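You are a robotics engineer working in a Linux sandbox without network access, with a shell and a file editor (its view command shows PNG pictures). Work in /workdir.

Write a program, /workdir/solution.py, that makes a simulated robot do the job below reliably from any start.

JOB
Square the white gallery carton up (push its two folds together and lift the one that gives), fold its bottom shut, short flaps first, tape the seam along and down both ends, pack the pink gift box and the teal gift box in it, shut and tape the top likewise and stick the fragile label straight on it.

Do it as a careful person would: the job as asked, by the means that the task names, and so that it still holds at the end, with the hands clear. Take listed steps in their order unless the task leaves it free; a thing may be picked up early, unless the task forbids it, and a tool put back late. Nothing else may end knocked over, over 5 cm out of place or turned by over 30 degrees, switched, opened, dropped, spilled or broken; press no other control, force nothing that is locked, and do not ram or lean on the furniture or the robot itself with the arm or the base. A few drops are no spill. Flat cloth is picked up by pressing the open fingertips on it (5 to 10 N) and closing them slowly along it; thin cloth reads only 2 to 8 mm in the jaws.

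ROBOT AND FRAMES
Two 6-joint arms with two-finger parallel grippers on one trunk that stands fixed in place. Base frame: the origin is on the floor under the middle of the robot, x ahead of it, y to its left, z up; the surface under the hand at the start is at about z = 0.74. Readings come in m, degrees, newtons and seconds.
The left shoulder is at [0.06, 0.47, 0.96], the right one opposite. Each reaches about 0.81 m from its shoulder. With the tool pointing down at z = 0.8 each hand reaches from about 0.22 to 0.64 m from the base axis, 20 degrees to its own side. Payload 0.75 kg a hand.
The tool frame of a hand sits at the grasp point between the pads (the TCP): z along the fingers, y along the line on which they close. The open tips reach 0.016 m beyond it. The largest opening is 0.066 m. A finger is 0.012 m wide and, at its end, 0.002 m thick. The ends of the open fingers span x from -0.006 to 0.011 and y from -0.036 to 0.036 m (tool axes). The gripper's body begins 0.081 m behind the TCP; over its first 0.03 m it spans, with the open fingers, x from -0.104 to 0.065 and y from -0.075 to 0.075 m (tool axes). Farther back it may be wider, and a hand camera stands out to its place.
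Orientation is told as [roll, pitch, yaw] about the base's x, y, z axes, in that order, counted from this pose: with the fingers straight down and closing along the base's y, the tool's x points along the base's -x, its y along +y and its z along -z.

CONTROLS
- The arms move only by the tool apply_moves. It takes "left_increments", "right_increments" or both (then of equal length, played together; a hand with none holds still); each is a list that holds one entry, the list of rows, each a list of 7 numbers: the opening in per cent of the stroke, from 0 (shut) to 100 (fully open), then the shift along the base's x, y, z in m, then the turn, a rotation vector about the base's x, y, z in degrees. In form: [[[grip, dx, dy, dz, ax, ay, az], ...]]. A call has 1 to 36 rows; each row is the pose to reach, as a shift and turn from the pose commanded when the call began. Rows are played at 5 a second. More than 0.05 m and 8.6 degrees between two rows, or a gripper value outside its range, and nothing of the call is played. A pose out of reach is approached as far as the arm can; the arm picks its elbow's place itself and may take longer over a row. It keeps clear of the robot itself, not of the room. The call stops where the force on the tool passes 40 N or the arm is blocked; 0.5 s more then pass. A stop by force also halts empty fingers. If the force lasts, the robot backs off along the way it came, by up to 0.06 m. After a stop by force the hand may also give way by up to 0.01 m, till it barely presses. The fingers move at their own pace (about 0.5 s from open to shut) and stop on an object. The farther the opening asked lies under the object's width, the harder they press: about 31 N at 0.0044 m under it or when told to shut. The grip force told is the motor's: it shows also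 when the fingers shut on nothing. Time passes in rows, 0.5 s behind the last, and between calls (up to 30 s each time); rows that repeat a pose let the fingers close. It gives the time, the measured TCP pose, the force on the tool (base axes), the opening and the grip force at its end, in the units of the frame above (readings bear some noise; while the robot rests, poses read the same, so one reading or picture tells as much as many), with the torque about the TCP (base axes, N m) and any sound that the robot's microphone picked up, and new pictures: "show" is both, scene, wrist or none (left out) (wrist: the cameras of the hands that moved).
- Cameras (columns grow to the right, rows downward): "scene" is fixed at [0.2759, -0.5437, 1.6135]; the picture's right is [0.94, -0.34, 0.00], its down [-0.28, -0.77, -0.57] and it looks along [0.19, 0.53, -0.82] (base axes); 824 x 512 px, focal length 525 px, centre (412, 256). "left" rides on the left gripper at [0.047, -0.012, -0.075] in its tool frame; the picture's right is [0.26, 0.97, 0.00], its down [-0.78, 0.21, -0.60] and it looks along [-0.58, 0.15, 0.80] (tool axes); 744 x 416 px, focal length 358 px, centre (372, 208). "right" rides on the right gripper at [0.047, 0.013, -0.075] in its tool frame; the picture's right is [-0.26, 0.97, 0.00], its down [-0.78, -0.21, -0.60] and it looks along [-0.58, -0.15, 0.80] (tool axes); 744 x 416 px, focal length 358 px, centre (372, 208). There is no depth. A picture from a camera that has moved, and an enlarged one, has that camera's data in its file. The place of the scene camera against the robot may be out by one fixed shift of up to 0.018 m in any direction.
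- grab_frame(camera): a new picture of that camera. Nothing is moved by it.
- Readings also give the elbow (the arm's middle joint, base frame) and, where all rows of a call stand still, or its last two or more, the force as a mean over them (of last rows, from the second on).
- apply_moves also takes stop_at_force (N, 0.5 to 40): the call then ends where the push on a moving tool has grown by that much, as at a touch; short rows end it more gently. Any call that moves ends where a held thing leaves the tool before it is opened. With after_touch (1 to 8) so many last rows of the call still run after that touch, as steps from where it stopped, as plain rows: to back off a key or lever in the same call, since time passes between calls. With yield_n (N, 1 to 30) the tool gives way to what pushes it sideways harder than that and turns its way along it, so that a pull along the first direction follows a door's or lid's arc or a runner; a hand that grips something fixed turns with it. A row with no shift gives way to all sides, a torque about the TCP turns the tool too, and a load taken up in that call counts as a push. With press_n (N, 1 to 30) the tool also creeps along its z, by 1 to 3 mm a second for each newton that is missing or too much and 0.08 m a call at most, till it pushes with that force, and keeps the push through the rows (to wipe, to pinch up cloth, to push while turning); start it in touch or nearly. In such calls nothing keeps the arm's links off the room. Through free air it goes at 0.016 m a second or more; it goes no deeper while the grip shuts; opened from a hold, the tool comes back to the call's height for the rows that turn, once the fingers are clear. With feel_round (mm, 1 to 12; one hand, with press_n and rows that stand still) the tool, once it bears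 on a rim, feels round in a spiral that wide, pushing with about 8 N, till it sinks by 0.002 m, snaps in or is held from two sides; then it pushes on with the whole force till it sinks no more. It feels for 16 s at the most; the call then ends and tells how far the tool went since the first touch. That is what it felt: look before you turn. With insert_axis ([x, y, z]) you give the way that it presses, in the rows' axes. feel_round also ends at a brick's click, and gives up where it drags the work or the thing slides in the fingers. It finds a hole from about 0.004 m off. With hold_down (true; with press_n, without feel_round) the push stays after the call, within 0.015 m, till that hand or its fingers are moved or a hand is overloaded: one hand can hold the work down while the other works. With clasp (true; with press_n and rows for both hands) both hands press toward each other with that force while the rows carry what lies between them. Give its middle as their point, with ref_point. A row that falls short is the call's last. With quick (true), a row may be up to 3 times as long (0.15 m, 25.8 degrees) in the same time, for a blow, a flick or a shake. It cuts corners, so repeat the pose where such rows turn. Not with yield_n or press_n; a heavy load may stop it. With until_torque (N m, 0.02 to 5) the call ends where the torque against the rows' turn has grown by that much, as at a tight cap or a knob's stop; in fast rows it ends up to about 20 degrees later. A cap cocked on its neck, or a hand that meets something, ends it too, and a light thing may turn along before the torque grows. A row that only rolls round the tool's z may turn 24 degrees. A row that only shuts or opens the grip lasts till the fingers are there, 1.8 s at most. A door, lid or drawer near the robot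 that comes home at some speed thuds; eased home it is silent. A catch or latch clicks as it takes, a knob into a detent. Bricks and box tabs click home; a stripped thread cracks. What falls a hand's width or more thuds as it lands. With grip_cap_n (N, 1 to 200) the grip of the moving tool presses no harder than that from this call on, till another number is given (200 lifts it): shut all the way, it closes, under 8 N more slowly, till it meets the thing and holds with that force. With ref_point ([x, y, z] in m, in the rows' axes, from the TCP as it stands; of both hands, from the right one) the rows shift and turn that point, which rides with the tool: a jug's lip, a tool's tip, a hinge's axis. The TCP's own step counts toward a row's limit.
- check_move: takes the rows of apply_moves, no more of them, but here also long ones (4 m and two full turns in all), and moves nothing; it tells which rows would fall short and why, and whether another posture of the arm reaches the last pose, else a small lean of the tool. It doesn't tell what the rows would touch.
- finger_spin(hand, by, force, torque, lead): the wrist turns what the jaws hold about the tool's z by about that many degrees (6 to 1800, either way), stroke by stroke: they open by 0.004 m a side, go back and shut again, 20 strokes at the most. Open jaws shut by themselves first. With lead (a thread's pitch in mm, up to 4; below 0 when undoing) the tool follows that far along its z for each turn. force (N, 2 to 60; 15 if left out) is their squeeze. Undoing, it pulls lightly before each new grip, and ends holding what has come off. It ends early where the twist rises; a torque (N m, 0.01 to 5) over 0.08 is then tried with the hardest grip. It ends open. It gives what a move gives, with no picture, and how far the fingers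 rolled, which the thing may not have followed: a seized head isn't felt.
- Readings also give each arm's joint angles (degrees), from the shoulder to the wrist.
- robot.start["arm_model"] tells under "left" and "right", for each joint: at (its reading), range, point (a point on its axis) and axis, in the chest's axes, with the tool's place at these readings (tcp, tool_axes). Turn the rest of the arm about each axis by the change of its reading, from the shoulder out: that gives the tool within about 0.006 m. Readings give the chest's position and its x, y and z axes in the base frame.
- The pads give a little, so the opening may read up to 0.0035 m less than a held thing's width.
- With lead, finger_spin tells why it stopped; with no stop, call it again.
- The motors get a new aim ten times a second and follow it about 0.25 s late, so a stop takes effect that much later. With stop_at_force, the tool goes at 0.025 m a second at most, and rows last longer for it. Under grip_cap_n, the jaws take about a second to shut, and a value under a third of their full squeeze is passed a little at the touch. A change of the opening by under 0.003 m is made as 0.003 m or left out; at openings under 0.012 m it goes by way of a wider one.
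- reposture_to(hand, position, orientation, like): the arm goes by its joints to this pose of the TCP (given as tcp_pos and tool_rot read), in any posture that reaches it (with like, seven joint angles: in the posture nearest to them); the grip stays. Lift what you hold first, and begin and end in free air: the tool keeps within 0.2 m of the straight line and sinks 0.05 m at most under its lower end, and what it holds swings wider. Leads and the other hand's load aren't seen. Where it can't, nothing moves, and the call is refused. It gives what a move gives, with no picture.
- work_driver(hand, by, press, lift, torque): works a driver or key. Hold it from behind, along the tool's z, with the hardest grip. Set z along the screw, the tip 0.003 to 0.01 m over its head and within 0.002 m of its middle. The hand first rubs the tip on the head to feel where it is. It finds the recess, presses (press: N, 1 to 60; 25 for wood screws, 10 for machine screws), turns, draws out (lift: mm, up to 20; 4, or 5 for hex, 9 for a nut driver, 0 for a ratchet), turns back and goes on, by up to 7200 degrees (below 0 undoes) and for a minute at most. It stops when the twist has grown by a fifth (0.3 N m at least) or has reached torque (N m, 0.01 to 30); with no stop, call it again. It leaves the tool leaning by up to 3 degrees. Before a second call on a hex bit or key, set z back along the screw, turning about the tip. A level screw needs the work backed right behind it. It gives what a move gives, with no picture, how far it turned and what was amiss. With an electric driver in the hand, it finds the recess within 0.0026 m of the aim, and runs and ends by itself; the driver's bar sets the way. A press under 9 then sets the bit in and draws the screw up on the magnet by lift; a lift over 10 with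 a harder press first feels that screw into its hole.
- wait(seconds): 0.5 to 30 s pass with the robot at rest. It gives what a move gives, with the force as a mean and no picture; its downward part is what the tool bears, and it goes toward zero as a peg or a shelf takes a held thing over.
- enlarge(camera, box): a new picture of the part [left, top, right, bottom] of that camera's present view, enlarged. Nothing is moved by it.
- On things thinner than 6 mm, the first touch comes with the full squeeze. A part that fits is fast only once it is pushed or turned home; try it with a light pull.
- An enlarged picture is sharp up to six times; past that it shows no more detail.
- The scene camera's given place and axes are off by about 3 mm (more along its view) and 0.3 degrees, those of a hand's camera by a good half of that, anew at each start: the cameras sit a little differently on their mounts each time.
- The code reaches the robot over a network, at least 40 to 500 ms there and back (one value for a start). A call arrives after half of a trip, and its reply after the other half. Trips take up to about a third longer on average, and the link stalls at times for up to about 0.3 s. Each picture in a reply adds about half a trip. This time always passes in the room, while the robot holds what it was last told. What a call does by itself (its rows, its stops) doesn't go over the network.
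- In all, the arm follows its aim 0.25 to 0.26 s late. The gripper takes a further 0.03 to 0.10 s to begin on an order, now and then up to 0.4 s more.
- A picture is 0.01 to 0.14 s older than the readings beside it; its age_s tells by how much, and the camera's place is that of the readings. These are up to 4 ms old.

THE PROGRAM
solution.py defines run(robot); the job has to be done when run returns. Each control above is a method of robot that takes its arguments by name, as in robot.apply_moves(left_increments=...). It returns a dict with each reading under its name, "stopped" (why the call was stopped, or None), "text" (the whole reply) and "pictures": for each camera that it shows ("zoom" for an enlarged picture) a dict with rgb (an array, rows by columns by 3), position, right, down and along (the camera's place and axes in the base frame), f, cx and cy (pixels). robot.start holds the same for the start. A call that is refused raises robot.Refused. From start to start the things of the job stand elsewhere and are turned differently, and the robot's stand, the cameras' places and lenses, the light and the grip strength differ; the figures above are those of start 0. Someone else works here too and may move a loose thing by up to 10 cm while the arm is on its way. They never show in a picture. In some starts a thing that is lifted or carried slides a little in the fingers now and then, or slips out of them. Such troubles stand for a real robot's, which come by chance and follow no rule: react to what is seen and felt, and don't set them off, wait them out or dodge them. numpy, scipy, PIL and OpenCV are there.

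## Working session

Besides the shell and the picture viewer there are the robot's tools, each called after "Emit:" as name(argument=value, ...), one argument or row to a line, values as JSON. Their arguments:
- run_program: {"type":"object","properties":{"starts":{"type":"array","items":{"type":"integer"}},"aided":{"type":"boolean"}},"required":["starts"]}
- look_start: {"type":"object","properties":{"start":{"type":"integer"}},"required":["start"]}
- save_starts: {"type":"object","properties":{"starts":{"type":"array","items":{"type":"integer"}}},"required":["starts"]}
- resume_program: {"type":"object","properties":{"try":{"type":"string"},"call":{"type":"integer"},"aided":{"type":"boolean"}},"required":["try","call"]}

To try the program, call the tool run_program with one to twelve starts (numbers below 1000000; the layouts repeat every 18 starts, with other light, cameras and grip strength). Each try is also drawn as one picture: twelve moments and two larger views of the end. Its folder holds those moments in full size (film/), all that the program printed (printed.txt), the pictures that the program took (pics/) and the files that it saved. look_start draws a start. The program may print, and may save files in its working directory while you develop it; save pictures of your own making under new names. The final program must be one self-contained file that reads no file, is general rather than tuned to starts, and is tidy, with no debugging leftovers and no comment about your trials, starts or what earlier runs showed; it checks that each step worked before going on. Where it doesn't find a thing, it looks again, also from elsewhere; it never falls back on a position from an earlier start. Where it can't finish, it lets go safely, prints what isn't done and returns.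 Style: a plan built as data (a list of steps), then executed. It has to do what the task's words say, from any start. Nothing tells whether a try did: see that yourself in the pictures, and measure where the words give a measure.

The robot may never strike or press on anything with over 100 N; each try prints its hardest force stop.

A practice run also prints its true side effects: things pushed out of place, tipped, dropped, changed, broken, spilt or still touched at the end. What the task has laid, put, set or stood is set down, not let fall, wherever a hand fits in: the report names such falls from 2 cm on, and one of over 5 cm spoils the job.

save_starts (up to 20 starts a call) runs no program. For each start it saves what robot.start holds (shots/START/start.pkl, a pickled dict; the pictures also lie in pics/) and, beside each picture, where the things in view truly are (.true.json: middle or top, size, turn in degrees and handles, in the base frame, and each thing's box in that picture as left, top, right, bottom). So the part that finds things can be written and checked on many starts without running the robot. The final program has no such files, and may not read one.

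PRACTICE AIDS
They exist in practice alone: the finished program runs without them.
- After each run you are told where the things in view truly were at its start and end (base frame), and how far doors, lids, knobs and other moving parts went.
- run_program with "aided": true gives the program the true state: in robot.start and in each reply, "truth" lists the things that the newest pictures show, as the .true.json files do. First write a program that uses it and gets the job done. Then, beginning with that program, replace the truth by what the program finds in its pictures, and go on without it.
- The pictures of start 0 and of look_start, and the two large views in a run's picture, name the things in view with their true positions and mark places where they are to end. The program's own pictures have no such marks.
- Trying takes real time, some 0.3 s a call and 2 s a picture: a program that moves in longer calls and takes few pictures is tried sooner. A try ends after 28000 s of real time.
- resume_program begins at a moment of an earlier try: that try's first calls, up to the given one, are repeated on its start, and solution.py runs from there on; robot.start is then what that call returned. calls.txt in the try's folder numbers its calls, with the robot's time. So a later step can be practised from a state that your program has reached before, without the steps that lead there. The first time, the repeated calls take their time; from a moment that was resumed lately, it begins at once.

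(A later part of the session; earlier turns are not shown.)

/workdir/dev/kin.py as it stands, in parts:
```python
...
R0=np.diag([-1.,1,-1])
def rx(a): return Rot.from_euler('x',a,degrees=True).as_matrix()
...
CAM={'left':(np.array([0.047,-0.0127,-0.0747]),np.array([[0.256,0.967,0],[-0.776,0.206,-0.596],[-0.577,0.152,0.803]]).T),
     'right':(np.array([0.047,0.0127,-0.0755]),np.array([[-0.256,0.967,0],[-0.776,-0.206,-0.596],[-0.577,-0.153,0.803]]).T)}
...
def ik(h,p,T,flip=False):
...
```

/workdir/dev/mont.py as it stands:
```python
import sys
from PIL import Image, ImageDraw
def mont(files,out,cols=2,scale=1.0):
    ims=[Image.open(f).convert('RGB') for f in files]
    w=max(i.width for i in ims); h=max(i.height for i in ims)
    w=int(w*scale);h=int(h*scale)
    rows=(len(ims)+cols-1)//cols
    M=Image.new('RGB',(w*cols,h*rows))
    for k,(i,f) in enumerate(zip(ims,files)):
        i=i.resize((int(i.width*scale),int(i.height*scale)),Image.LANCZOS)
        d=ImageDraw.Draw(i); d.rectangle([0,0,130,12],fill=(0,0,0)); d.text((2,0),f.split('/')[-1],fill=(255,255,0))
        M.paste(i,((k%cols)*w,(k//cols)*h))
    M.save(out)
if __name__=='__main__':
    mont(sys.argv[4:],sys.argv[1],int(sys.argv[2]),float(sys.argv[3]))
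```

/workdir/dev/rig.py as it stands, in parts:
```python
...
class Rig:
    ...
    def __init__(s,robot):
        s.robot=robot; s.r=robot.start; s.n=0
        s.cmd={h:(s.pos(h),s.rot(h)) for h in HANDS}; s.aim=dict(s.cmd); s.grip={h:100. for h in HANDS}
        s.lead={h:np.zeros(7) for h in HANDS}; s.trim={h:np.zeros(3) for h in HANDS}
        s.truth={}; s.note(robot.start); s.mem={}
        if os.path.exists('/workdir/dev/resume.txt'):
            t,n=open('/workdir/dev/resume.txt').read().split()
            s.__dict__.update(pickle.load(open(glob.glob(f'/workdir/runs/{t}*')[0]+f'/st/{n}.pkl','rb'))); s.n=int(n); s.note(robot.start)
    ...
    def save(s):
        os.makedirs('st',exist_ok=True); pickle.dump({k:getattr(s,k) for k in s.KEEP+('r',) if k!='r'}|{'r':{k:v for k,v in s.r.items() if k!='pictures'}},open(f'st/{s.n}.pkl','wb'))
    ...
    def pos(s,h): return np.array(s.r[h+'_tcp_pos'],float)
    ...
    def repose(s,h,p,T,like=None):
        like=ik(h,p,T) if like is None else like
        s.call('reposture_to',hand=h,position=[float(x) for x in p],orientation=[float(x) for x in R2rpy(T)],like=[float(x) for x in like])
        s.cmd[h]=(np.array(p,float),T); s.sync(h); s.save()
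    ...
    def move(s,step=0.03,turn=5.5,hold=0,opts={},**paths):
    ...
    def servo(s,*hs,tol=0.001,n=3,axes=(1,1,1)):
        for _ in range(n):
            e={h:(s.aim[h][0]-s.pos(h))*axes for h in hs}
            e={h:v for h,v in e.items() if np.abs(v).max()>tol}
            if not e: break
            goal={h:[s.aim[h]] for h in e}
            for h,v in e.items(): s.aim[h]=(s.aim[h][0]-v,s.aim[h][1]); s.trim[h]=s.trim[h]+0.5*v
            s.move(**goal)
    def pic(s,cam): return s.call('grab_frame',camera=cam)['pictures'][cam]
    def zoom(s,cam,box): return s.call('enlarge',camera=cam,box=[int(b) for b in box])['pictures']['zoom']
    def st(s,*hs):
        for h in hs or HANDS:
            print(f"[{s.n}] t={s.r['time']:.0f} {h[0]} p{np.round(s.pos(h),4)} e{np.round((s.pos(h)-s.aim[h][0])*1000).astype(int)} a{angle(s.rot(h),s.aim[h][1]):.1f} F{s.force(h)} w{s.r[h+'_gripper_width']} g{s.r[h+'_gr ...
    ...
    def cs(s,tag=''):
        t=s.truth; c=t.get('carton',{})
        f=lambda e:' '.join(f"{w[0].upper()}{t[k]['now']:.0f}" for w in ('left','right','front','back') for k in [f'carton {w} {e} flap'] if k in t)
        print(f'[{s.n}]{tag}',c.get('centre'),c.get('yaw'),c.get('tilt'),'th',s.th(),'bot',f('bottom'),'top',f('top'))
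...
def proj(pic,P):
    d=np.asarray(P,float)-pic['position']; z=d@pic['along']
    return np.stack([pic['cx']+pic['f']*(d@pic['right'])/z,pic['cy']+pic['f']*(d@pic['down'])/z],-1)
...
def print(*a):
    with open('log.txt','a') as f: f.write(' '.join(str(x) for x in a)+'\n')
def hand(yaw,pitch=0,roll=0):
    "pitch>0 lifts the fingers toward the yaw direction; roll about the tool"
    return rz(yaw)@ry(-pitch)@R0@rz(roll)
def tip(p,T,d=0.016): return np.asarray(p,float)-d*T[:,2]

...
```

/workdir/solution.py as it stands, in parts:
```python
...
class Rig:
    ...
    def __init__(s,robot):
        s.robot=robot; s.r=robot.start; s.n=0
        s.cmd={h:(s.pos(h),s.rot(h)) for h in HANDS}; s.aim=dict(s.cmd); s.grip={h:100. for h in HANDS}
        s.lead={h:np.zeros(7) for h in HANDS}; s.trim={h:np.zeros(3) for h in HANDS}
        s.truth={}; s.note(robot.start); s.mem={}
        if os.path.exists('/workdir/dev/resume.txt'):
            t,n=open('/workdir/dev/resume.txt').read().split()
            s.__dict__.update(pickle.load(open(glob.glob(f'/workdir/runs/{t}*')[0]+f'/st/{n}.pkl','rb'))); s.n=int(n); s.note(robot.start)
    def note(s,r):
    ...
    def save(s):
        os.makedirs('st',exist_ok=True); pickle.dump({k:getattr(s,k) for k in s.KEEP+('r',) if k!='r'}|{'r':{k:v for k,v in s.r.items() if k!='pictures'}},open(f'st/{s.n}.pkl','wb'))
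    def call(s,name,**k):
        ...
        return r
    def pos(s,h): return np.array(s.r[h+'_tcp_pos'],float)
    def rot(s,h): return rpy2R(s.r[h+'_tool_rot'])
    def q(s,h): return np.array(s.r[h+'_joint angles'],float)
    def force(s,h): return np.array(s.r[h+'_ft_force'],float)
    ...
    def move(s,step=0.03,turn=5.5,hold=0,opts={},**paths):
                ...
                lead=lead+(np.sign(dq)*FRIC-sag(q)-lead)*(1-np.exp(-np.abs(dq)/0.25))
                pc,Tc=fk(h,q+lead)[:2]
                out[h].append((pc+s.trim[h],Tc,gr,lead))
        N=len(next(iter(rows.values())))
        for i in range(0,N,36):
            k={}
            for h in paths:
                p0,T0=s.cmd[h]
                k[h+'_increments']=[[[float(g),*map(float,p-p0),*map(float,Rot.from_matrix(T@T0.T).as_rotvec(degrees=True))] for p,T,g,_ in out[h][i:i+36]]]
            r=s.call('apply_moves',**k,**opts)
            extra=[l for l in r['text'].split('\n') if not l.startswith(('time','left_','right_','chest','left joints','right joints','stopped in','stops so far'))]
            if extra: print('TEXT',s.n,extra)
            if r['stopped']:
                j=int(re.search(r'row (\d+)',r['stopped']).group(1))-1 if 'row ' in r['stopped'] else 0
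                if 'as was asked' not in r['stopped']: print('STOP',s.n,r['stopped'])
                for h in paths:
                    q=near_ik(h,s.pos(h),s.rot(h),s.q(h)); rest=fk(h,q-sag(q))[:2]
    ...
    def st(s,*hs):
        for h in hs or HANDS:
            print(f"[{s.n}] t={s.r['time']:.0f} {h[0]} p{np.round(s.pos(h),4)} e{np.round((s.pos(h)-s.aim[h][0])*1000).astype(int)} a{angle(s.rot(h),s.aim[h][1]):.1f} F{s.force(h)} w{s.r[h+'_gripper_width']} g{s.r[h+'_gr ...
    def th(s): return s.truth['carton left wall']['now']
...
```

Emit:
resume_program(
  try="014_start7",
  call=14,
  aided=true,
)

```text
start 7: the program ran to its end; ended at 43 s after 15 calls; force stops 0; side effects: none; picture: runs/016_start7/film.png
truly, at the start (base frame, m): white gallery carton middle [0.42, -0.02, 0.742], turned -90.0 degrees; pink gift box middle [0.302, 0.265, 0.757], turned -81.0 degrees; white gallery carton inside top [0.375, -0.02, 0.813], turned -90.0 degrees; teal gift box middle [0.408, 0.231, 0.757], turned -88.0 degrees; fragile label middle [0.542, 0.253, 0.815], turned -86.0 degrees; white gallery carton left bottom flap middle [0.338, 0.01, 0.748], turned to 0.0 degrees (shut 90.0, open 0.0); white gallery carton front bottom flap middle [0.334, -0.02, 0.742], turned to 0.0 degrees (shut 90.0, open 0.0); white gallery carton left wall middle [0.42, 0.01, 0.748], turned to 2.0 degrees (shut 90.0, open 0.0); white gallery carton back bottom flap middle [0.334, -0.16, 0.751], turned to 0.0 degrees (shut 90.0, open 0.0); white gallery carton back wall middle [0.42, -0.16, 0.751], turned to 178.0 degrees (shut 90.0, open 0.0); white gallery carton left top flap middle [0.502, 0.01, 0.748], turned to 0.0 degrees (shut 90.0, open 0.0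); white gallery carton front top flap middle [0.506, -0.02, 0.742], turned to 0.0 degrees (shut 90.0, open 0.0); white gallery carton back top flap middle [0.506, -0.16, 0.751], turned to 0.0 degrees (shut 90.0, open 0.0); label feeder middle [0.568, 0.254, 0.777], turned -86.0 degrees
truly, at the end (base frame, m): white gallery carton middle [0.445, -0.038, 0.742], turned -93.0 degrees; pink gift box middle [0.302, 0.265, 0.757], turned -81.0 degrees; white gallery carton inside top [0.401, -0.035, 0.813], turned -93.0 degrees; teal gift box middle [0.408, 0.231, 0.757], turned -88.0 degrees; fragile label middle [0.542, 0.253, 0.815], turned -86.0 degrees; white gallery carton front bottom flap middle [0.359, -0.033, 0.742], turned to 0.1 degrees (shut 90.0, open 0.0); white gallery carton left bottom flap middle [0.364, -0.003, 0.748], turned to -0.1 degrees (shut 90.0, open 0.0); white gallery carton right bottom flap middle [0.354, -0.203, 0.744], turned to 0.3 degrees (shut 90.0, open 0.0); white gallery carton back bottom flap middle [0.351, -0.173, 0.751], turned to -0.4 degrees (shut 90.0, open 0.0); white gallery carton left wall middle [0.447, -0.007, 0.748], turned to 2.0 degrees (shut 90.0, open 0.0); white gallery carton right wall middle [0.436, -0.208, 0.744], turned to 2.0 degrees (shut 90.0, open 0.0); white gallery carton back wall middle [0.438, -0.177, 0.751], turned to 178.0 degrees (shut 90.0, open 0.0); white gallery carton left top flap middle [0.529, -0.012, 0.748], turned to -0.0 degrees (shut 90.0, open 0.0); white gallery carton front top flap middle [0.531, -0.042, 0.742], turned to 0.4 degrees (shut 90.0, open 0.0); white gallery carton right top flap middle [0.518, -0.212, 0.744], turned to 0.5 degrees (shut 90.0, open 0.0); white gallery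 carton back top flap middle [0.524, -0.182, 0.751], turned to -0.2 degrees (shut 90.0, open 0.0)
truly, parts that move: white gallery carton left bottom flap turns from 90 (shut) to 0 (open) degrees: 0 at the start, -0.1 to 3.2 on the way, -0.1 at the end; white gallery carton front bottom flap turns from 90 (shut) to 0 (open) degrees: 0 at the start, -2.9 to 0.1 on the way, 0.1 at the end; white gallery carton left wall turns from 90 (shut) to 0 (open) degrees: 2 at the start, 2 to 3.5 on the way, 2 at the end; white gallery carton back bottom flap turns from 90 (shut) to 0 (open) degrees: 0 at the start, -7 to 0 on the way, -0.4 at the end; white gallery carton back wall turns from 90 (shut) to 0 (open) degrees: 178 at the start, 176.5 to 178 on the way, 178 at the end; white gallery carton left top flap turns from 90 (shut) to 0 (open) degrees: 0 at the start, -0.1 to 0 on the way, -0 at the end; white gallery carton front top flap turns from 90 (shut) to 0 (open) degrees: 0 at the start, 0 to 0.5 on the way, 0.4 at the end; white gallery carton back top flap turns from 90 (shut) to 0 (open) degrees: 0 at the start, -0.2 to 0 on the way, -0.2 at the end
```

```bash
cd /workdir; d=$(dev/last); cat $d/log.txt; python3 dev/mont.py pics/m.png 2 0.7 $(ls $d/pics/*.png | tail -4)
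```

```text
[15] t=24 l p[ 0.3073 -0.0378  0.7597] e[ 1 -2  2] a0.7 F[-5.6 14.5 12.4] w0.0394 g0.1
[0.         0.         0.00085177]
[18] t=28 r p[ 0.3127 -0.2582  0.7794] e[1 0 0] a1.3 F[ 8.2  0.7 -9.2] w0.066 g0.1
[19] t=30 l p[ 0.3083 -0.0385  0.7596] e[ 2 -3  2] a0.9 F[-3.3 11.3 12.6] w0.0384 g0.0
[19] t=30 r p[ 0.3156 -0.2428  0.7746] e[ 3 -5 -2] a1.5 F[ -9.3 -18.7  13.8] w0.066 g0.1
[19] [0.442, -0.024, 0.742] -91.0 0 th 2.0 bot L0 R-0 F-0 B-0 top L0 R-0 F0 B0
[21] t=32 l p[ 0.3086 -0.0385  0.7597] e[ 3 -3  2] a0.8 F[-5.1  9.4 14.4] w0.0386 g0.1
[21] t=32 r p[ 0.3159 -0.2397  0.7868] e[ 3 -3 -3] a1.7 F[  9.3  -2.5 -12.1] w0.066 g0.6
[21] [0.442, -0.024, 0.743] -91.0 1 th 3.5 bot L3 R0 F-3 B-6 top L0 R-0 F0 B0
[22] t=34 l p[ 0.3081 -0.04    0.762 ] e[ 2 -4  5] a1.2 F[-3.4  5.3 16.9] w0.0379 g0.0
[22] t=34 r p[ 0.3136 -0.2401  0.795 ] e[ 0 -5 -9] a1.7 F[ 10.4  -4.3 -19.3] w0.066 g0.1
[22] [0.442, -0.027, 0.745] -92.0 2 th 3.5 bot L3 R0 F-3 B-7 top L-0 R-0 F0 B0
[23] t=35 l p[ 0.3086 -0.0414  0.7677] e[ 3 -6 10] a1.8 F[-7.2 13.1 21.6] w0.0365 g0.0
[23] t=35 r p[ 0.3135 -0.2392  0.81  ] e[  0 -10 -12] a2.5 F[  3.8 -13.  -20.5] w0.066 g0.8
[23] [0.443, -0.029, 0.75] -92.0 4 th 3.4 bot L3 R0 F-3 B-7 top L-0 R-0 F0 B0
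[24] t=37 l p[ 0.3095 -0.041   0.7723] e[ 3 -5 15] a2.0 F[-8.7 17.6 28.3] w0.0353 g0.1
[24] t=37 r p[ 0.3162 -0.237   0.8226] e[  2 -15 -17] a3.4 F[  4.8 -22.3 -22.7] w0.066 g0.0
[24] [0.444, -0.029, 0.753] -92.0 6 th 3.4 bot L3 R0 F-3 B-6 top L-0 R-0 F0 B0
[27] [0.445, -0.038, 0.742] -93.0 0 th 2.0 bot L-0 R0 F0 B-0 top L-0 R-0 F0 B-0
[28] [0.445, -0.038, 0.742] -93.0 0 th 2.0 bot L-0 R0 F0 B-0 top L-0 R-0 F0 B-0
```

View /workdir/pics/m.png

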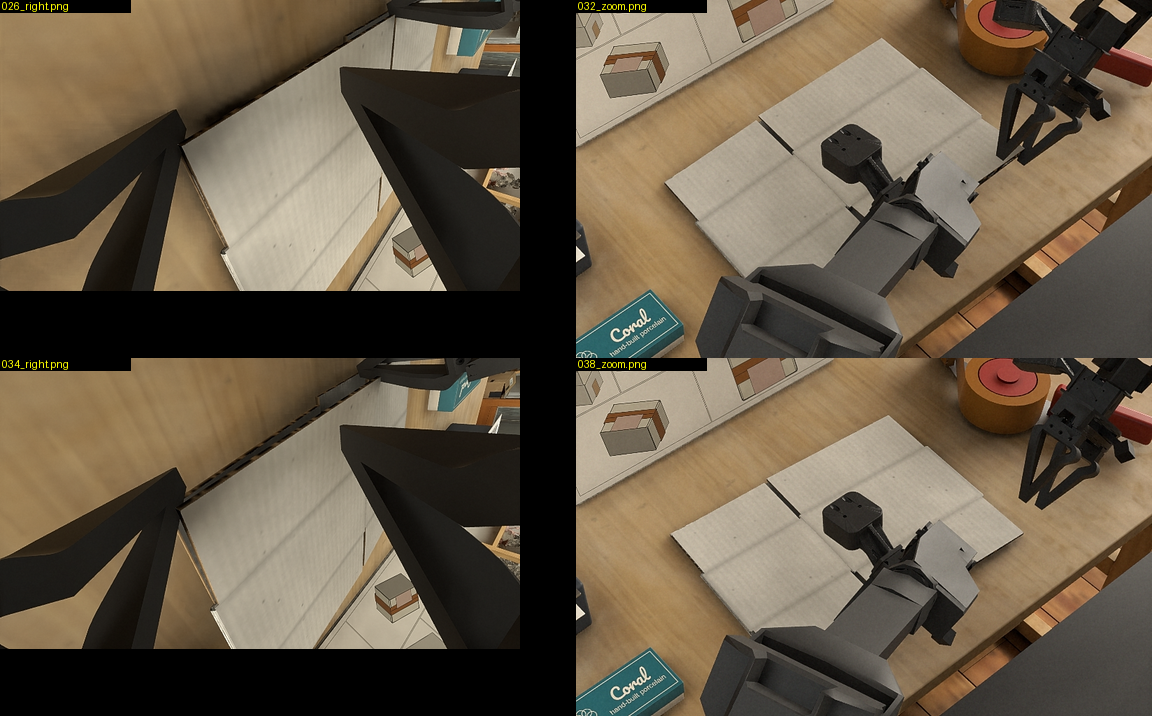

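```bash
cd /workdir; python3 - <<'E'
from PIL import Image
im=Image.open('runs/014_start7/pics/000_left.png').convert('RGB').point(lambda v:int(255*(v/255)**0.5)).resize((1488,832),Image.LANCZOS); im.save('pics/m.png')
E
cat runs/014_start7/pics/000_left.json
```

```text
{"position": [0.3453, 0.3441, 1.143], "right": [-0.2554, 0.9668, 0.0078], "down": [0.7832, 0.2022, 0.588], "along": [0.5669, 0.1562, -0.8088], "f": 358.4, "cx": 372.0, "cy": 208.0, "age_s": 0.092}
```

View /workdir/pics/m.png

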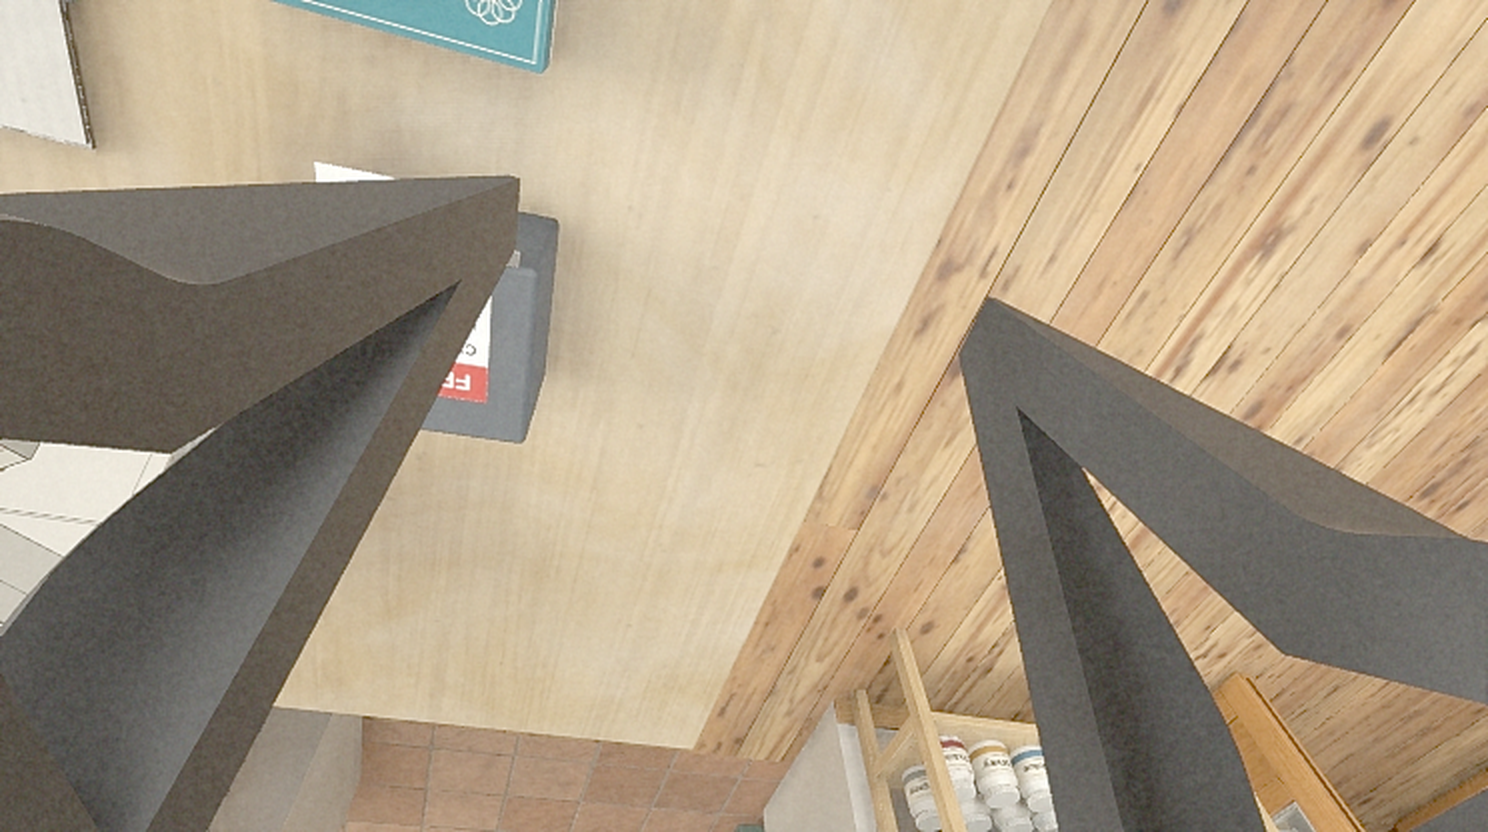

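```bash
cd /workdir; python3 - <<'E'
exec(open('dev/kin.py').read())
o,R=CAM['left']
def bp(u,v,y):
    d=R@np.array([(u/2-372)/358.4,(v/2-208)/358.4,1]); return np.round((o+d*(y-o[1])/d[1])*1000,1)
for u,v in [(519,179),(517,241),(460,283),(210,830),(275,706),(215,284),(0,220),(172,452),(0,437)]: print('A',u,v,bp(u,v,-0.033))
for u,v in [(990,298),(960,352),(1018,407),(1048,830),(1118,830),(1340,530),(1488,543),(1285,653),(1488,703)]: print('B',u,v,bp(u,v,0.033))
E
```

```text
A 519 179 [  9.9 -33.   17.9]
A 517 241 [  0.5 -33.   19.6]
A 460 283 [  6.7 -33.   -5.8]
A 210 830 [ -7.9 -33.  -54. ]
A 275 706 [ -7.1 -33.  -46. ]
A 215 284 [ 25.9 -33.  -43.8]
A 0 220 [ 32.9 -33.  -53.1]
A 172 452 [ 19.7 -33.  -48.9]
A 0 437 [ 26.2 -33.  -55.8]
B 990 298 [10.4 33.  16.8]
B 960 352 [ 0.8 33.  17.3]
B 1018 407 [ 5.7 33.  -3.4]
B 1048 830 [-14.5  33.  -43.9]
B 1118 830 [ -5.5  33.  -47.7]
B 1340 530 [ 24.5  33.  -42. ]
B 1488 543 [ 29.8  33.  -48. ]
B 1285 653 [ 16.2  33.  -45.5]
B 1488 703 [ 24.1  33.  -53.9]
```

```bash
cd /workdir
cat > dev/e7.py <<'E'
def low(p,T,w=0.066): return tip(p,T)+w/2*T[:,1]*np.sign(T[2,1])-0.005*T[:,0]
def run(robot):
    g=Rig(robot)
    cx,cy,_=g.truth['carton']['centre']
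    TL=hand(0,45,-90); TR=rx(45)@R0
    print(TL.round(2),ik('left',[0.28,-0.03,0.8],TL))
    a=np.array([cx-0.135,cy-0.02,0.0])
    b=np.array([cx-0.10,cy-0.255,0])
    g.repose('right',low(b+[0,0,0.88],TR),TR)
    g.repose('left',low(a+[0.03,0,0.88],TL),TL)
    g.move(left=[(low(a+[0,0,0.76],TL),TL)],right=[(low(b+[0,0,0.765],TR),TR)]); g.st()
    g.move(left=[(low(a+[0,0,0.738],TL),TL)],right=[(low(b+[0,0,0.738],TR),TR)],step=0.004,hold=2); g.st()
    g.mem['dl']=g.pos('left')[2]-low(a+[0,0,0.74],TL)[2]; g.mem['dr']=g.pos('right')[2]-low(b+[0,0,0.74],TR)[2]; print(g.mem)
    a[2]=g.mem['dl']
    g.move(left=[(low(a+[0,0,0.755],TL),TL),(low(a+[0,0,0.7455],TL),TL)],step=0.005); g.servo('left',axes=(0,0,1),tol=0.0007); g.st('left'); g.pic('left')
    g.move(left=[(low(a+[0.025,0,0.7455],TL),TL)],step=0.005); g.st('left'); g.cs(); g.pic('left')
    g.move(left=[(low(a+[0.025,0,0.739],TL),TL)],step=0.002); g.st('left'); g.cs()
    g.zoom('scene',[330,120,630,340]); g.pic('left')
E
dev/mk dev/e7.py
```

```text
(no output)
```

Emit:
run_program(
  starts=[7],
  aided=true,
)

```text
start 7: the program crashed; ended at 6 s after 2 calls; force stops 0; side effects: none; picture: runs/017_start7/film.png
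truly, at the start (base frame, m): white gallery carton middle [0.42, -0.02, 0.742], turned -90.0 degrees; pink gift box middle [0.302, 0.265, 0.757], turned -81.0 degrees; white gallery carton inside top [0.375, -0.02, 0.813], turned -90.0 degrees; teal gift box middle [0.408, 0.231, 0.757], turned -88.0 degrees; fragile label middle [0.542, 0.253, 0.815], turned -86.0 degrees; white gallery carton left bottom flap middle [0.338, 0.01, 0.748], turned to 0.0 degrees (shut 90.0, open 0.0); white gallery carton front bottom flap middle [0.334, -0.02, 0.742], turned to 0.0 degrees (shut 90.0, open 0.0); white gallery carton left wall middle [0.42, 0.01, 0.748], turned to 2.0 degrees (shut 90.0, open 0.0); white gallery carton back bottom flap middle [0.334, -0.16, 0.751], turned to 0.0 degrees (shut 90.0, open 0.0); white gallery carton back wall middle [0.42, -0.16, 0.751], turned to 178.0 degrees (shut 90.0, open 0.0); white gallery carton left top flap middle [0.502, 0.01, 0.748], turned to 0.0 degrees (shut 90.0, open 0.0); white gallery carton front top flap middle [0.506, -0.02, 0.742], turned to 0.0 degrees (shut 90.0, open 0.0); white gallery carton back top flap middle [0.506, -0.16, 0.751], turned to 0.0 degrees (shut 90.0, open 0.0); label feeder middle [0.568, 0.254, 0.777], turned -86.0 degrees
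truly, at the end (base frame, m): white gallery carton middle [0.42, -0.02, 0.742], turned -90.0 degrees; pink gift box middle [0.302, 0.265, 0.757], turned -81.0 degrees; white gallery carton inside top [0.375, -0.02, 0.813], turned -90.0 degrees; teal gift box middle [0.408, 0.231, 0.757], turned -88.0 degrees; fragile label middle [0.542, 0.253, 0.815], turned -86.0 degrees; white gallery carton left bottom flap middle [0.338, 0.01, 0.748], turned to 0.0 degrees (shut 90.0, open 0.0); white gallery carton front bottom flap middle [0.334, -0.02, 0.742], turned to 0.0 degrees (shut 90.0, open 0.0); white gallery carton right bottom flap middle [0.338, -0.19, 0.744], turned to -0.0 degrees (shut 90.0, open 0.0); white gallery carton back bottom flap middle [0.334, -0.16, 0.751], turned to 0.0 degrees (shut 90.0, open 0.0); white gallery carton left wall middle [0.42, 0.01, 0.748], turned to 2.0 degrees (shut 90.0, open 0.0); white gallery carton right wall middle [0.42, -0.19, 0.744], turned to 2.0 degrees (shut 90.0, open 0.0); white gallery carton back wall middle [0.42, -0.16, 0.751], turned to 178.0 degrees (shut 90.0, open 0.0); white gallery carton left top flap middle [0.502, 0.01, 0.748], turned to 0.0 degrees (shut 90.0, open 0.0); white gallery carton front top flap middle [0.506, -0.02, 0.742], turned to 0.0 degrees (shut 90.0, open 0.0); white gallery carton right top flap middle [0.502, -0.19, 0.744], turned to -0.0 degrees (shut 90.0, open 0.0); red tape gun middle [0.45, -0.435, 0.769], turned 20.0 degrees
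truly, parts that move: white gallery carton left bottom flap turns from 90 (shut) to 0 (open) degrees: 0 at the start, 0 to 0 on the way, 0 at the end; white gallery carton front bottom flap turns from 90 (shut) to 0 (open) degrees: 0 at the start, 0 to 0 on the way, 0 at the end; white gallery carton left wall turns from 90 (shut) to 0 (open) degrees: 2 at the start, 2 to 2 on the way, 2 at the end; white gallery carton back bottom flap turns from 90 (shut) to 0 (open) degrees: 0 at the start, 0 to 0 on the way, 0 at the end; white gallery carton back wall turns from 90 (shut) to 0 (open) degrees: 178 at the start, 178 to 178 on the way, 178 at the end; white gallery carton left top flap turns from 90 (shut) to 0 (open) degrees: 0 at the start, 0 to 0 on the way, 0 at the end; white gallery carton front top flap turns from 90 (shut) to 0 (open) degrees: 0 at the start, 0 to 0 on the way, 0 at the end; white gallery carton back top flap turns from 90 (shut) to 0 (open) degrees: 0 at the start, 0 to 0 on the way, 0 at the end
Traceback (most recent call last):
  File "solution.py", line 178, in run
    g.repose('left',low(a+[0.03,0,0.88],TL),TL)
    ~~~~~~~~^^^^^^^^^^^^^^^^^^^^^^^^^^^^^^^^^^^
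  File "solution.py", line 77, in repose
    s.cmd[h]=(np.array(p,float),T); s.sync(h); s.save()
                                    ~~~~~~^^^
  File "solution.py", line 80, in sync
    s.lead[h]=near_ik(h,*s.cmd[h],s.q(h))-near_ik(h,*s.aim[h],s.q(h))
              ~~~~~~~^^^^^^^^^^^^^^^^^^^^
  File "solution.py", line 49, in near_ik
    if (n<LO).any() or (n>HI).any(): raise RuntimeError(f'{h} limit {np.round(n)} {np.round(p,3)}')
                                     ^^^^^^^^^^^^^^^^^^^^^^^^^^^^^^^^^^^^^^^^^^^^^^^^^^^^^^^^^^^^^^
RuntimeError: left limit [  76.   39.    0.   70.  -48.   67. -176.] [ 0.327 -0.035  0.915]
```

```bash
cd /workdir; d=$(dev/last); cat $d/log.txt; python3 dev/mont.py pics/m.png 2 0.7 $(ls $d/pics/*.png | tail -4)
```

```text
[[-0.   -0.71  0.71]
 [-1.    0.    0.  ]
 [-0.   -0.71 -0.71]] [  81.06860303   47.8641351     0.           77.90407026  -53.88971384
   59.84221137 -157.97615628]
```

View /workdir/pics/m.png

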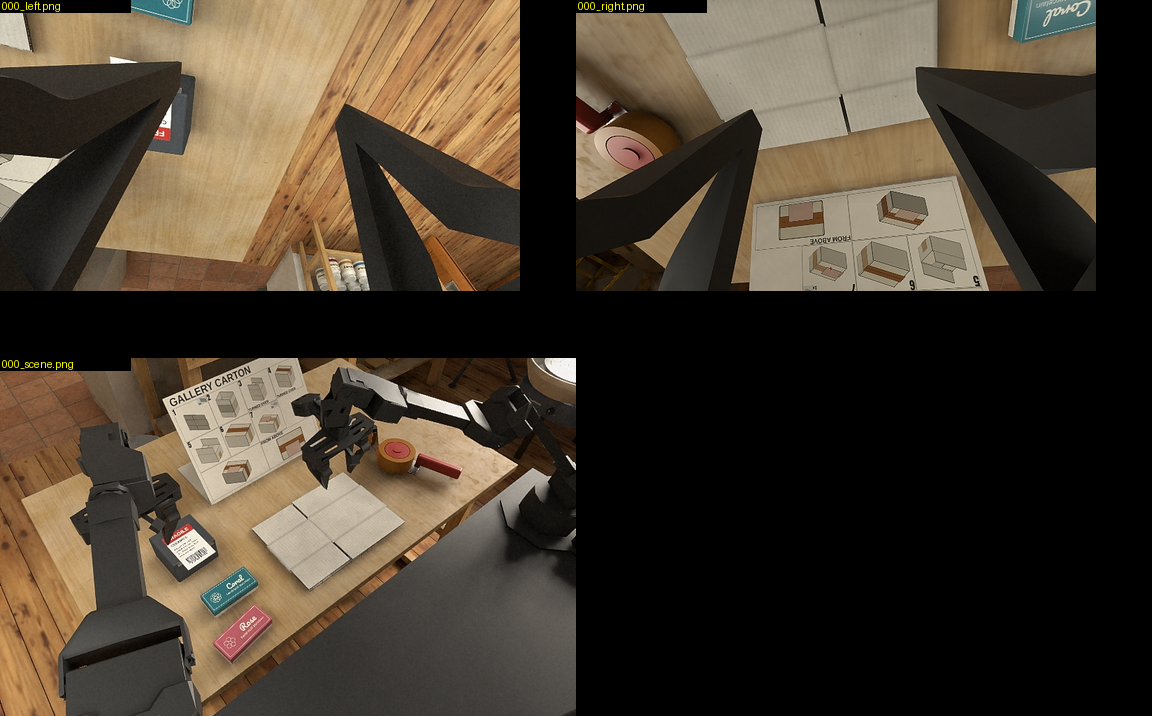

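```bash
cd /workdir; cat > dev/dry.py <<'E'
"dry run of solution.py on an ideal kinematic robot"
import sys,os,pickle,json,glob,runpy,numpy as np,tempfile,traceback
start=int(sys.argv[1]) if len(sys.argv)>1 else 7
os.chdir(tempfile.mkdtemp())
S=runpy.run_path('/workdir/solution.py')
st=pickle.load(open(f'/workdir/shots/{start}/start.pkl','rb')); T={}
for x in sorted(glob.glob(f'/workdir/shots/{start}/pics/*.true.json')):
    d=json.load(open(x))
    for t in (d if isinstance(d,list) else d.get('things',d)): T[t['name']]=t
st['truth']=list(T.values()); pics=st['pictures']
if os.path.exists('/workdir/dev/resume.txt'):
    t,n=open('/workdir/dev/resume.txt').read().split()
    k=pickle.load(open(glob.glob(f'/workdir/runs/{t}*')[0]+f'/st/{n}.pkl','rb')); st={**k['r'],'pictures':pics,'truth':[]}
Rot=S['Rot']
class R:
    Refused=RuntimeError
    def __init__(s):
        s.start=st; s.r={**st,'stopped':None,'text':''}
        s.c={h:(np.array(st[h+'_tcp_pos']),S['rpy2R'](st[h+'_tool_rot'])) for h in ('left','right')}
    def put(s,h,p,T,like=None):
        q=S['near_ik'](h,p,T,np.array(s.r[h+'_joint angles'] if like is None else like)); s.c[h]=(p,T)
        s.r[h+'_tcp_pos']=list(p); s.r[h+'_tool_rot']=list(S['R2rpy'](T)); s.r[h+'_joint angles']=list(q)
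    def reposture_to(s,hand,position,orientation,like=None): s.put(hand,np.array(position),S['rpy2R'](orientation),like); return dict(s.r)
    def apply_moves(s,**k):
        for h in ('left','right'):
            if h+'_increments' in k:
                p,T=s.c[h]; last=np.zeros(7)
                for w in map(np.array,k[h+'_increments'][0]):
                    assert k.get('quick') or np.linalg.norm((w-last)[1:4])<=0.05 and (Rot.from_rotvec(w[4:],degrees=True)*Rot.from_rotvec(last[4:],degrees=True).inv()).magnitude()<=np.radians(8.6),'row too long'
                    last=w; s.put(h,p+w[1:4],Rot.from_rotvec(w[4:],degrees=True).as_matrix()@T); s.r[h+'_gripper_width']=w[0]*0.00066
        return dict(s.r)
    def grab_frame(s,camera): return {**s.r,'pictures':pics}
    def enlarge(s,camera,box): return {**s.r,'pictures':{'zoom':pics[camera]}}
    def wait(s,seconds): return dict(s.r)
try: S['run'](R()); print('dry ok')
except Exception as e:
    tb=traceback.extract_tb(e.__traceback__); print('DRY FAIL',repr(e)); [print('  ',f.lineno,f.line[:150]) for f in tb[1:3]]
if len(sys.argv)>2: print(open('log.txt').read())
E
echo 'python3 dev/dry.py ${DRY:-7}' >> dev/mk
sed -i 's/hand(0,45,-90)/hand(0,45,90)/' dev/e7.py; dev/mk dev/e7.py
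```

```text
dry ok
```

Emit:
run_program(
  starts=[7],
  aided=true,
)

```text
start 7: the program ran to its end; ended at 19 s after 14 calls; force stops 0; side effects: none; picture: runs/018_start7/film.png
truly, at the start (base frame, m): white gallery carton middle [0.42, -0.02, 0.742], turned -90.0 degrees; pink gift box middle [0.302, 0.265, 0.757], turned -81.0 degrees; white gallery carton inside top [0.375, -0.02, 0.813], turned -90.0 degrees; teal gift box middle [0.408, 0.231, 0.757], turned -88.0 degrees; fragile label middle [0.542, 0.253, 0.815], turned -86.0 degrees; white gallery carton left bottom flap middle [0.338, 0.01, 0.748], turned to 0.0 degrees (shut 90.0, open 0.0); white gallery carton front bottom flap middle [0.334, -0.02, 0.742], turned to 0.0 degrees (shut 90.0, open 0.0); white gallery carton left wall middle [0.42, 0.01, 0.748], turned to 2.0 degrees (shut 90.0, open 0.0); white gallery carton back bottom flap middle [0.334, -0.16, 0.751], turned to 0.0 degrees (shut 90.0, open 0.0); white gallery carton back wall middle [0.42, -0.16, 0.751], turned to 178.0 degrees (shut 90.0, open 0.0); white gallery carton left top flap middle [0.502, 0.01, 0.748], turned to 0.0 degrees (shut 90.0, open 0.0); white gallery carton front top flap middle [0.506, -0.02, 0.742], turned to 0.0 degrees (shut 90.0, open 0.0); white gallery carton back top flap middle [0.506, -0.16, 0.751], turned to 0.0 degrees (shut 90.0, open 0.0); label feeder middle [0.568, 0.254, 0.777], turned -86.0 degrees
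truly, at the end (base frame, m): white gallery carton middle [0.42, -0.02, 0.742], turned -90.0 degrees; pink gift box middle [0.302, 0.265, 0.757], turned -81.0 degrees; white gallery carton inside top [0.375, -0.02, 0.813], turned -90.0 degrees; teal gift box middle [0.408, 0.231, 0.757], turned -88.0 degrees; fragile label middle [0.542, 0.253, 0.815], turned -86.0 degrees; white gallery carton front bottom flap middle [0.334, -0.02, 0.742], turned to 0.0 degrees (shut 90.0, open 0.0); white gallery carton left bottom flap middle [0.338, 0.01, 0.748], turned to 0.0 degrees (shut 90.0, open 0.0); white gallery carton right bottom flap middle [0.338, -0.19, 0.744], turned to -0.0 degrees (shut 90.0, open 0.0); white gallery carton back bottom flap middle [0.334, -0.16, 0.751], turned to 0.0 degrees (shut 90.0, open 0.0); white gallery carton left wall middle [0.42, 0.01, 0.748], turned to 2.0 degrees (shut 90.0, open 0.0); white gallery carton right wall middle [0.42, -0.19, 0.744], turned to 2.0 degrees (shut 90.0, open 0.0); white gallery carton back wall middle [0.42, -0.16, 0.751], turned to 178.0 degrees (shut 90.0, open 0.0); white gallery carton front top flap middle [0.506, -0.02, 0.742], turned to 0.0 degrees (shut 90.0, open 0.0); white gallery carton left top flap middle [0.502, 0.01, 0.748], turned to 0.0 degrees (shut 90.0, open 0.0); white gallery carton back top flap middle [0.506, -0.16, 0.751], turned to 0.0 degrees (shut 90.0, open 0.0); red tape gun middle [0.45, -0.435, 0.769], turned 20.0 degrees
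truly, parts that move: white gallery carton left bottom flap turns from 90 (shut) to 0 (open) degrees: 0 at the start, 0 to 0 on the way, 0 at the end; white gallery carton front bottom flap turns from 90 (shut) to 0 (open) degrees: 0 at the start, 0 to 0 on the way, 0 at the end; white gallery carton left wall turns from 90 (shut) to 0 (open) degrees: 2 at the start, 2 to 2 on the way, 2 at the end; white gallery carton back bottom flap turns from 90 (shut) to 0 (open) degrees: 0 at the start, 0 to 0 on the way, 0 at the end; white gallery carton back wall turns from 90 (shut) to 0 (open) degrees: 178 at the start, 178 to 178 on the way, 178 at the end; white gallery carton left top flap turns from 90 (shut) to 0 (open) degrees: 0 at the start, 0 to 0 on the way, 0 at the end; white gallery carton front top flap turns from 90 (shut) to 0 (open) degrees: 0 at the start, 0 to 0 on the way, 0 at the end; white gallery carton back top flap turns from 90 (shut) to 0 (open) degrees: 0 at the start, 0 to 0 on the way, 0 at the end
```

```bash
cd /workdir; d=$(dev/last); cat $d/log.txt; python3 dev/mont.py pics/m.png 2 0.7 $(ls $d/pics/*.png | tail -4)
```

```text
[[-0.    0.71  0.71]
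 [ 1.    0.    0.  ]
 [-0.    0.71 -0.71]] [ 81.06860303  47.8641351    0.          77.90407026 -53.88971384
  59.84221137  22.02384372]
TEXT 3 ["left hand out of reach, approached as far as the arm can: row 4 (row 4: the arm would meet the robot's body; short by 0.018 m and 0.0 degrees)"]
[3] t=6 l p[ 0.3012 -0.044   0.8137] e[ 4  1 19] a0.5 F[ 1.2 -3.2  3.5] w0.066 g0.0
[3] t=6 r p[ 0.3264 -0.2632  0.8019] e[1 0 2] a0.3 F[3.4 0.8 4.3] w0.066 g0.0
[4] t=9 l p[ 0.3004 -0.0458  0.7917] e[ 3 -1 19] a0.4 F[-2.5 12.3  4.8] w0.066 g0.1
[4] t=9 r p[ 0.3279 -0.2636  0.7746] e[ 3 -1  2] a0.4 F[-8.8 -2.2  9.8] w0.0655 g0.1
{'dl': np.float64(0.017051767721859123), 'dr': np.float64(-4.82322781408806e-05)}
[8] t=14 l p[ 0.3002 -0.0456  0.7985] e[ 3 -1  1] a0.3 F[-2.6 12.8  3.4] w0.066 g0.0
[10] t=16 l p[ 0.3273 -0.0449  0.8004] e[5 0 3] a0.2 F[-4.1 13.   3.9] w0.066 g0.0
[10] [0.42, -0.02, 0.742] -90.0 0 th 2.0 bot L0 R-0 F0 B0 top L0 F0 B0
[12] t=18 l p[ 0.3276 -0.0453  0.7942] e[6 0 4] a0.8 F[-2.9  9.5  5. ] w0.066 g0.0
[12] [0.42, -0.02, 0.742] -90.0 0 th 2.0 bot L0 R-0 F0 B0 top L0 F0 B0
```

View /workdir/pics/m.png

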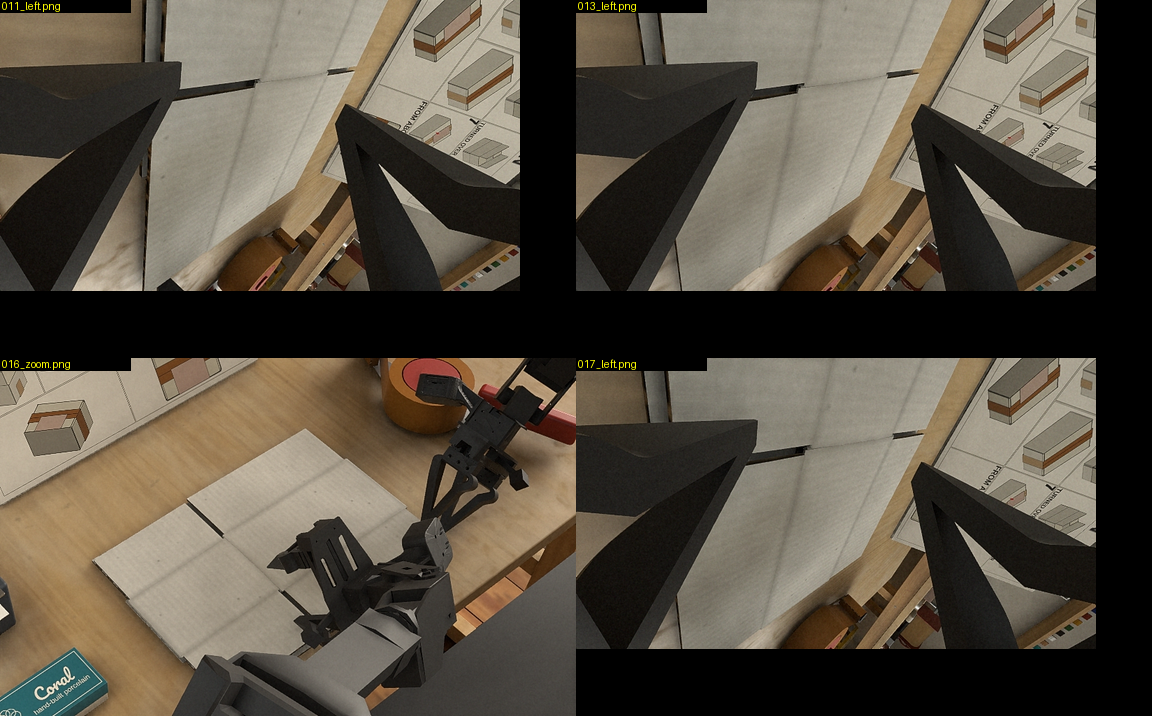

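```bash
cd /workdir; cat >> dev/rig.py <<'E'

def peek(g,P,r=0.22):
    pic=g.robot.start['pictures'].get('scene') if 'pictures' in g.robot.start else None
    pic=g.mem.setdefault('scene',pic and {k:(np.array(v) if k!='rgb' else None) for k,v in pic.items()})
    u,v=proj(pic,P); w=r*pic['f']/np.linalg.norm(np.subtract(P,pic['position']))
    g.zoom('scene',[max(0,u-w),max(0,v-w*0.7),min(824,u+w),min(512,v+w*0.7)])
def low(p,T,w=0.066): return tip(p,T)+w/2*T[:,1]*np.sign(T[2,1])-0.005*T[:,0]
E
sed -i 's/s.truth={}; s.note(robot.start); s.mem={}/s.truth={}; s.note(robot.start); s.mem={"scene":{k:(np.array(v) if k!="rgb" else None) for k,v in robot.start.get("pictures",{}).get("scene",{}).items()}}/' dev/rig.py
cat > dev/e7.py <<'E'
def run(robot):
    g=Rig(robot)
    cx,cy,_=g.truth['carton']['centre']
    TL=hand(0,45,90); TR=rx(45)@R0
    a=np.array([cx-0.135,cy-0.02,0.0])
    b=np.array([cx-0.085,cy-0.255,0])
    g.repose('right',low(b+[0,0,0.88],TR),TR)
    g.repose('left',low(a+[0.03,0,0.88],TL),TL)
    g.move(left=[(low(a+[0,0,0.76],TL),TL)],right=[(low(b+[0,0,0.765],TR),TR)]); g.st()
    g.move(left=[(low(a+[0,0,0.736],TL),TL)],right=[(low(b+[0,0,0.737],TR),TR)],step=0.004,hold=2); g.st()
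    g.mem['dl']=g.pos('left')[2]-low(a+[0,0,0.74],TL)[2]; g.mem['dr']=g.pos('right')[2]-low(b+[0,0,0.74],TR)[2]; print(g.mem['dl'],g.mem['dr'])
    a[2]=g.mem['dl']
    g.move(left=[(low(a+[0,0,0.755],TL),TL),(low(a+[0,0,0.7455],TL),TL)],step=0.005); g.servo('left',axes=(0,0,1),tol=0.0007); g.st('left'); g.pic('left')
    g.move(left=[(low(a+[0.025,0,0.7455],TL),TL)],step=0.005); g.st('left'); g.cs(); g.pic('left')
    g.move(left=[(low(a+[0.025,0,0.738],TL),TL)],step=0.002); g.st('left'); g.cs()
    peek(g,[cx,cy-0.07,0.76]); g.pic('left')
E
DRY=6 dev/mk dev/e7.py
```

```text
dry ok
```

Emit:
run_program(
  starts=[6],
  aided=true,
)

```text
start 6: the program ran to its end; ended at 17 s after 14 calls; force stops 0; side effects: none; picture: runs/019_start6/film.png
truly, at the start (base frame, m): white gallery carton middle [0.47, -0.02, 0.742], turned -90.0 degrees; pink gift box middle [0.379, 0.22, 0.757], turned -93.0 degrees; white gallery carton inside top [0.425, -0.02, 0.813], turned -90.0 degrees; teal gift box middle [0.473, 0.229, 0.757], turned -105.0 degrees; fragile label middle [0.585, 0.26, 0.815], turned -93.0 degrees; white gallery carton front bottom flap middle [0.384, -0.02, 0.742], turned to 0.0 degrees (shut 90.0, open 0.0); white gallery carton left bottom flap middle [0.388, 0.01, 0.748], turned to 0.0 degrees (shut 90.0, open 0.0); white gallery carton back bottom flap middle [0.384, -0.16, 0.751], turned to 0.0 degrees (shut 90.0, open 0.0); label feeder middle [0.611, 0.259, 0.777], turned -93.0 degrees; white gallery carton right bottom flap middle [0.388, -0.19, 0.744], turned to -0.0 degrees (shut 90.0, open 0.0); white gallery carton left wall middle [0.47, 0.01, 0.748], turned to 2.0 degrees (shut 90.0, open 0.0); white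 gallery carton back wall middle [0.47, -0.16, 0.751], turned to 178.0 degrees (shut 90.0, open 0.0); white gallery carton right wall middle [0.47, -0.19, 0.744], turned to 2.0 degrees (shut 90.0, open 0.0); white gallery carton left top flap middle [0.552, 0.01, 0.748], turned to 0.0 degrees (shut 90.0, open 0.0); white gallery carton front top flap middle [0.556, -0.02, 0.742], turned to 0.0 degrees (shut 90.0, open 0.0); white gallery carton back top flap middle [0.556, -0.16, 0.751], turned to 0.0 degrees (shut 90.0, open 0.0)
truly, at the end (base frame, m): white gallery carton middle [0.477, -0.02, 0.742], turned -92.0 degrees; pink gift box middle [0.379, 0.22, 0.757], turned -93.0 degrees; white gallery carton inside top [0.432, -0.019, 0.813], turned -92.0 degrees; teal gift box middle [0.473, 0.229, 0.757], turned -105.0 degrees; fragile label middle [0.585, 0.26, 0.815], turned -93.0 degrees; white gallery carton front bottom flap middle [0.39, -0.017, 0.742], turned to 0.0 degrees (shut 90.0, open 0.0); white gallery carton right bottom flap middle [0.389, -0.187, 0.744], turned to -0.0 degrees (shut 90.0, open 0.0); white gallery carton left bottom flap middle [0.395, 0.013, 0.748], turned to 0.0 degrees (shut 90.0, open 0.0); white gallery carton back bottom flap middle [0.386, -0.157, 0.751], turned to 0.0 degrees (shut 90.0, open 0.0); white gallery carton right wall middle [0.472, -0.19, 0.744], turned to 2.0 degrees (shut 90.0, open 0.0); white gallery carton back wall middle [0.473, -0.16, 0.751], turned to 178.0 degrees (shut 90.0, open 0.0); white gallery carton left wall middle [0.478, 0.01, 0.748], turned to 2.0 degrees (shut 90.0, open 0.0); white gallery carton right top flap middle [0.554, -0.192, 0.744], turned to -0.0 degrees (shut 90.0, open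 0.0); white gallery carton back top flap middle [0.559, -0.162, 0.751], turned to 0.0 degrees (shut 90.0, open 0.0); white gallery carton front top flap middle [0.563, -0.023, 0.742], turned to 0.0 degrees (shut 90.0, open 0.0); white gallery carton left top flap middle [0.56, 0.008, 0.748], turned to 0.0 degrees (shut 90.0, open 0.0)
truly, parts that move: white gallery carton front bottom flap turns from 90 (shut) to 0 (open) degrees: 0 at the start, 0 to 0 on the way, 0 at the end; white gallery carton left bottom flap turns from 90 (shut) to 0 (open) degrees: 0 at the start, 0 to 0 on the way, 0 at the end; white gallery carton back bottom flap turns from 90 (shut) to 0 (open) degrees: 0 at the start, 0 to 0 on the way, 0 at the end; white gallery carton right bottom flap turns from 90 (shut) to 0 (open) degrees: -0 at the start, -0 to -0 on the way, -0 at the end; white gallery carton left wall turns from 90 (shut) to 0 (open) degrees: 2 at the start, 2 to 2 on the way, 2 at the end; white gallery carton back wall turns from 90 (shut) to 0 (open) degrees: 178 at the start, 178 to 178 on the way, 178 at the end; white gallery carton right wall turns from 90 (shut) to 0 (open) degrees: 2 at the start, 2 to 2 on the way, 2 at the end; white gallery carton left top flap turns from 90 (shut) to 0 (open) degrees: 0 at the start, 0 to 0 on the way, 0 at the end
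```

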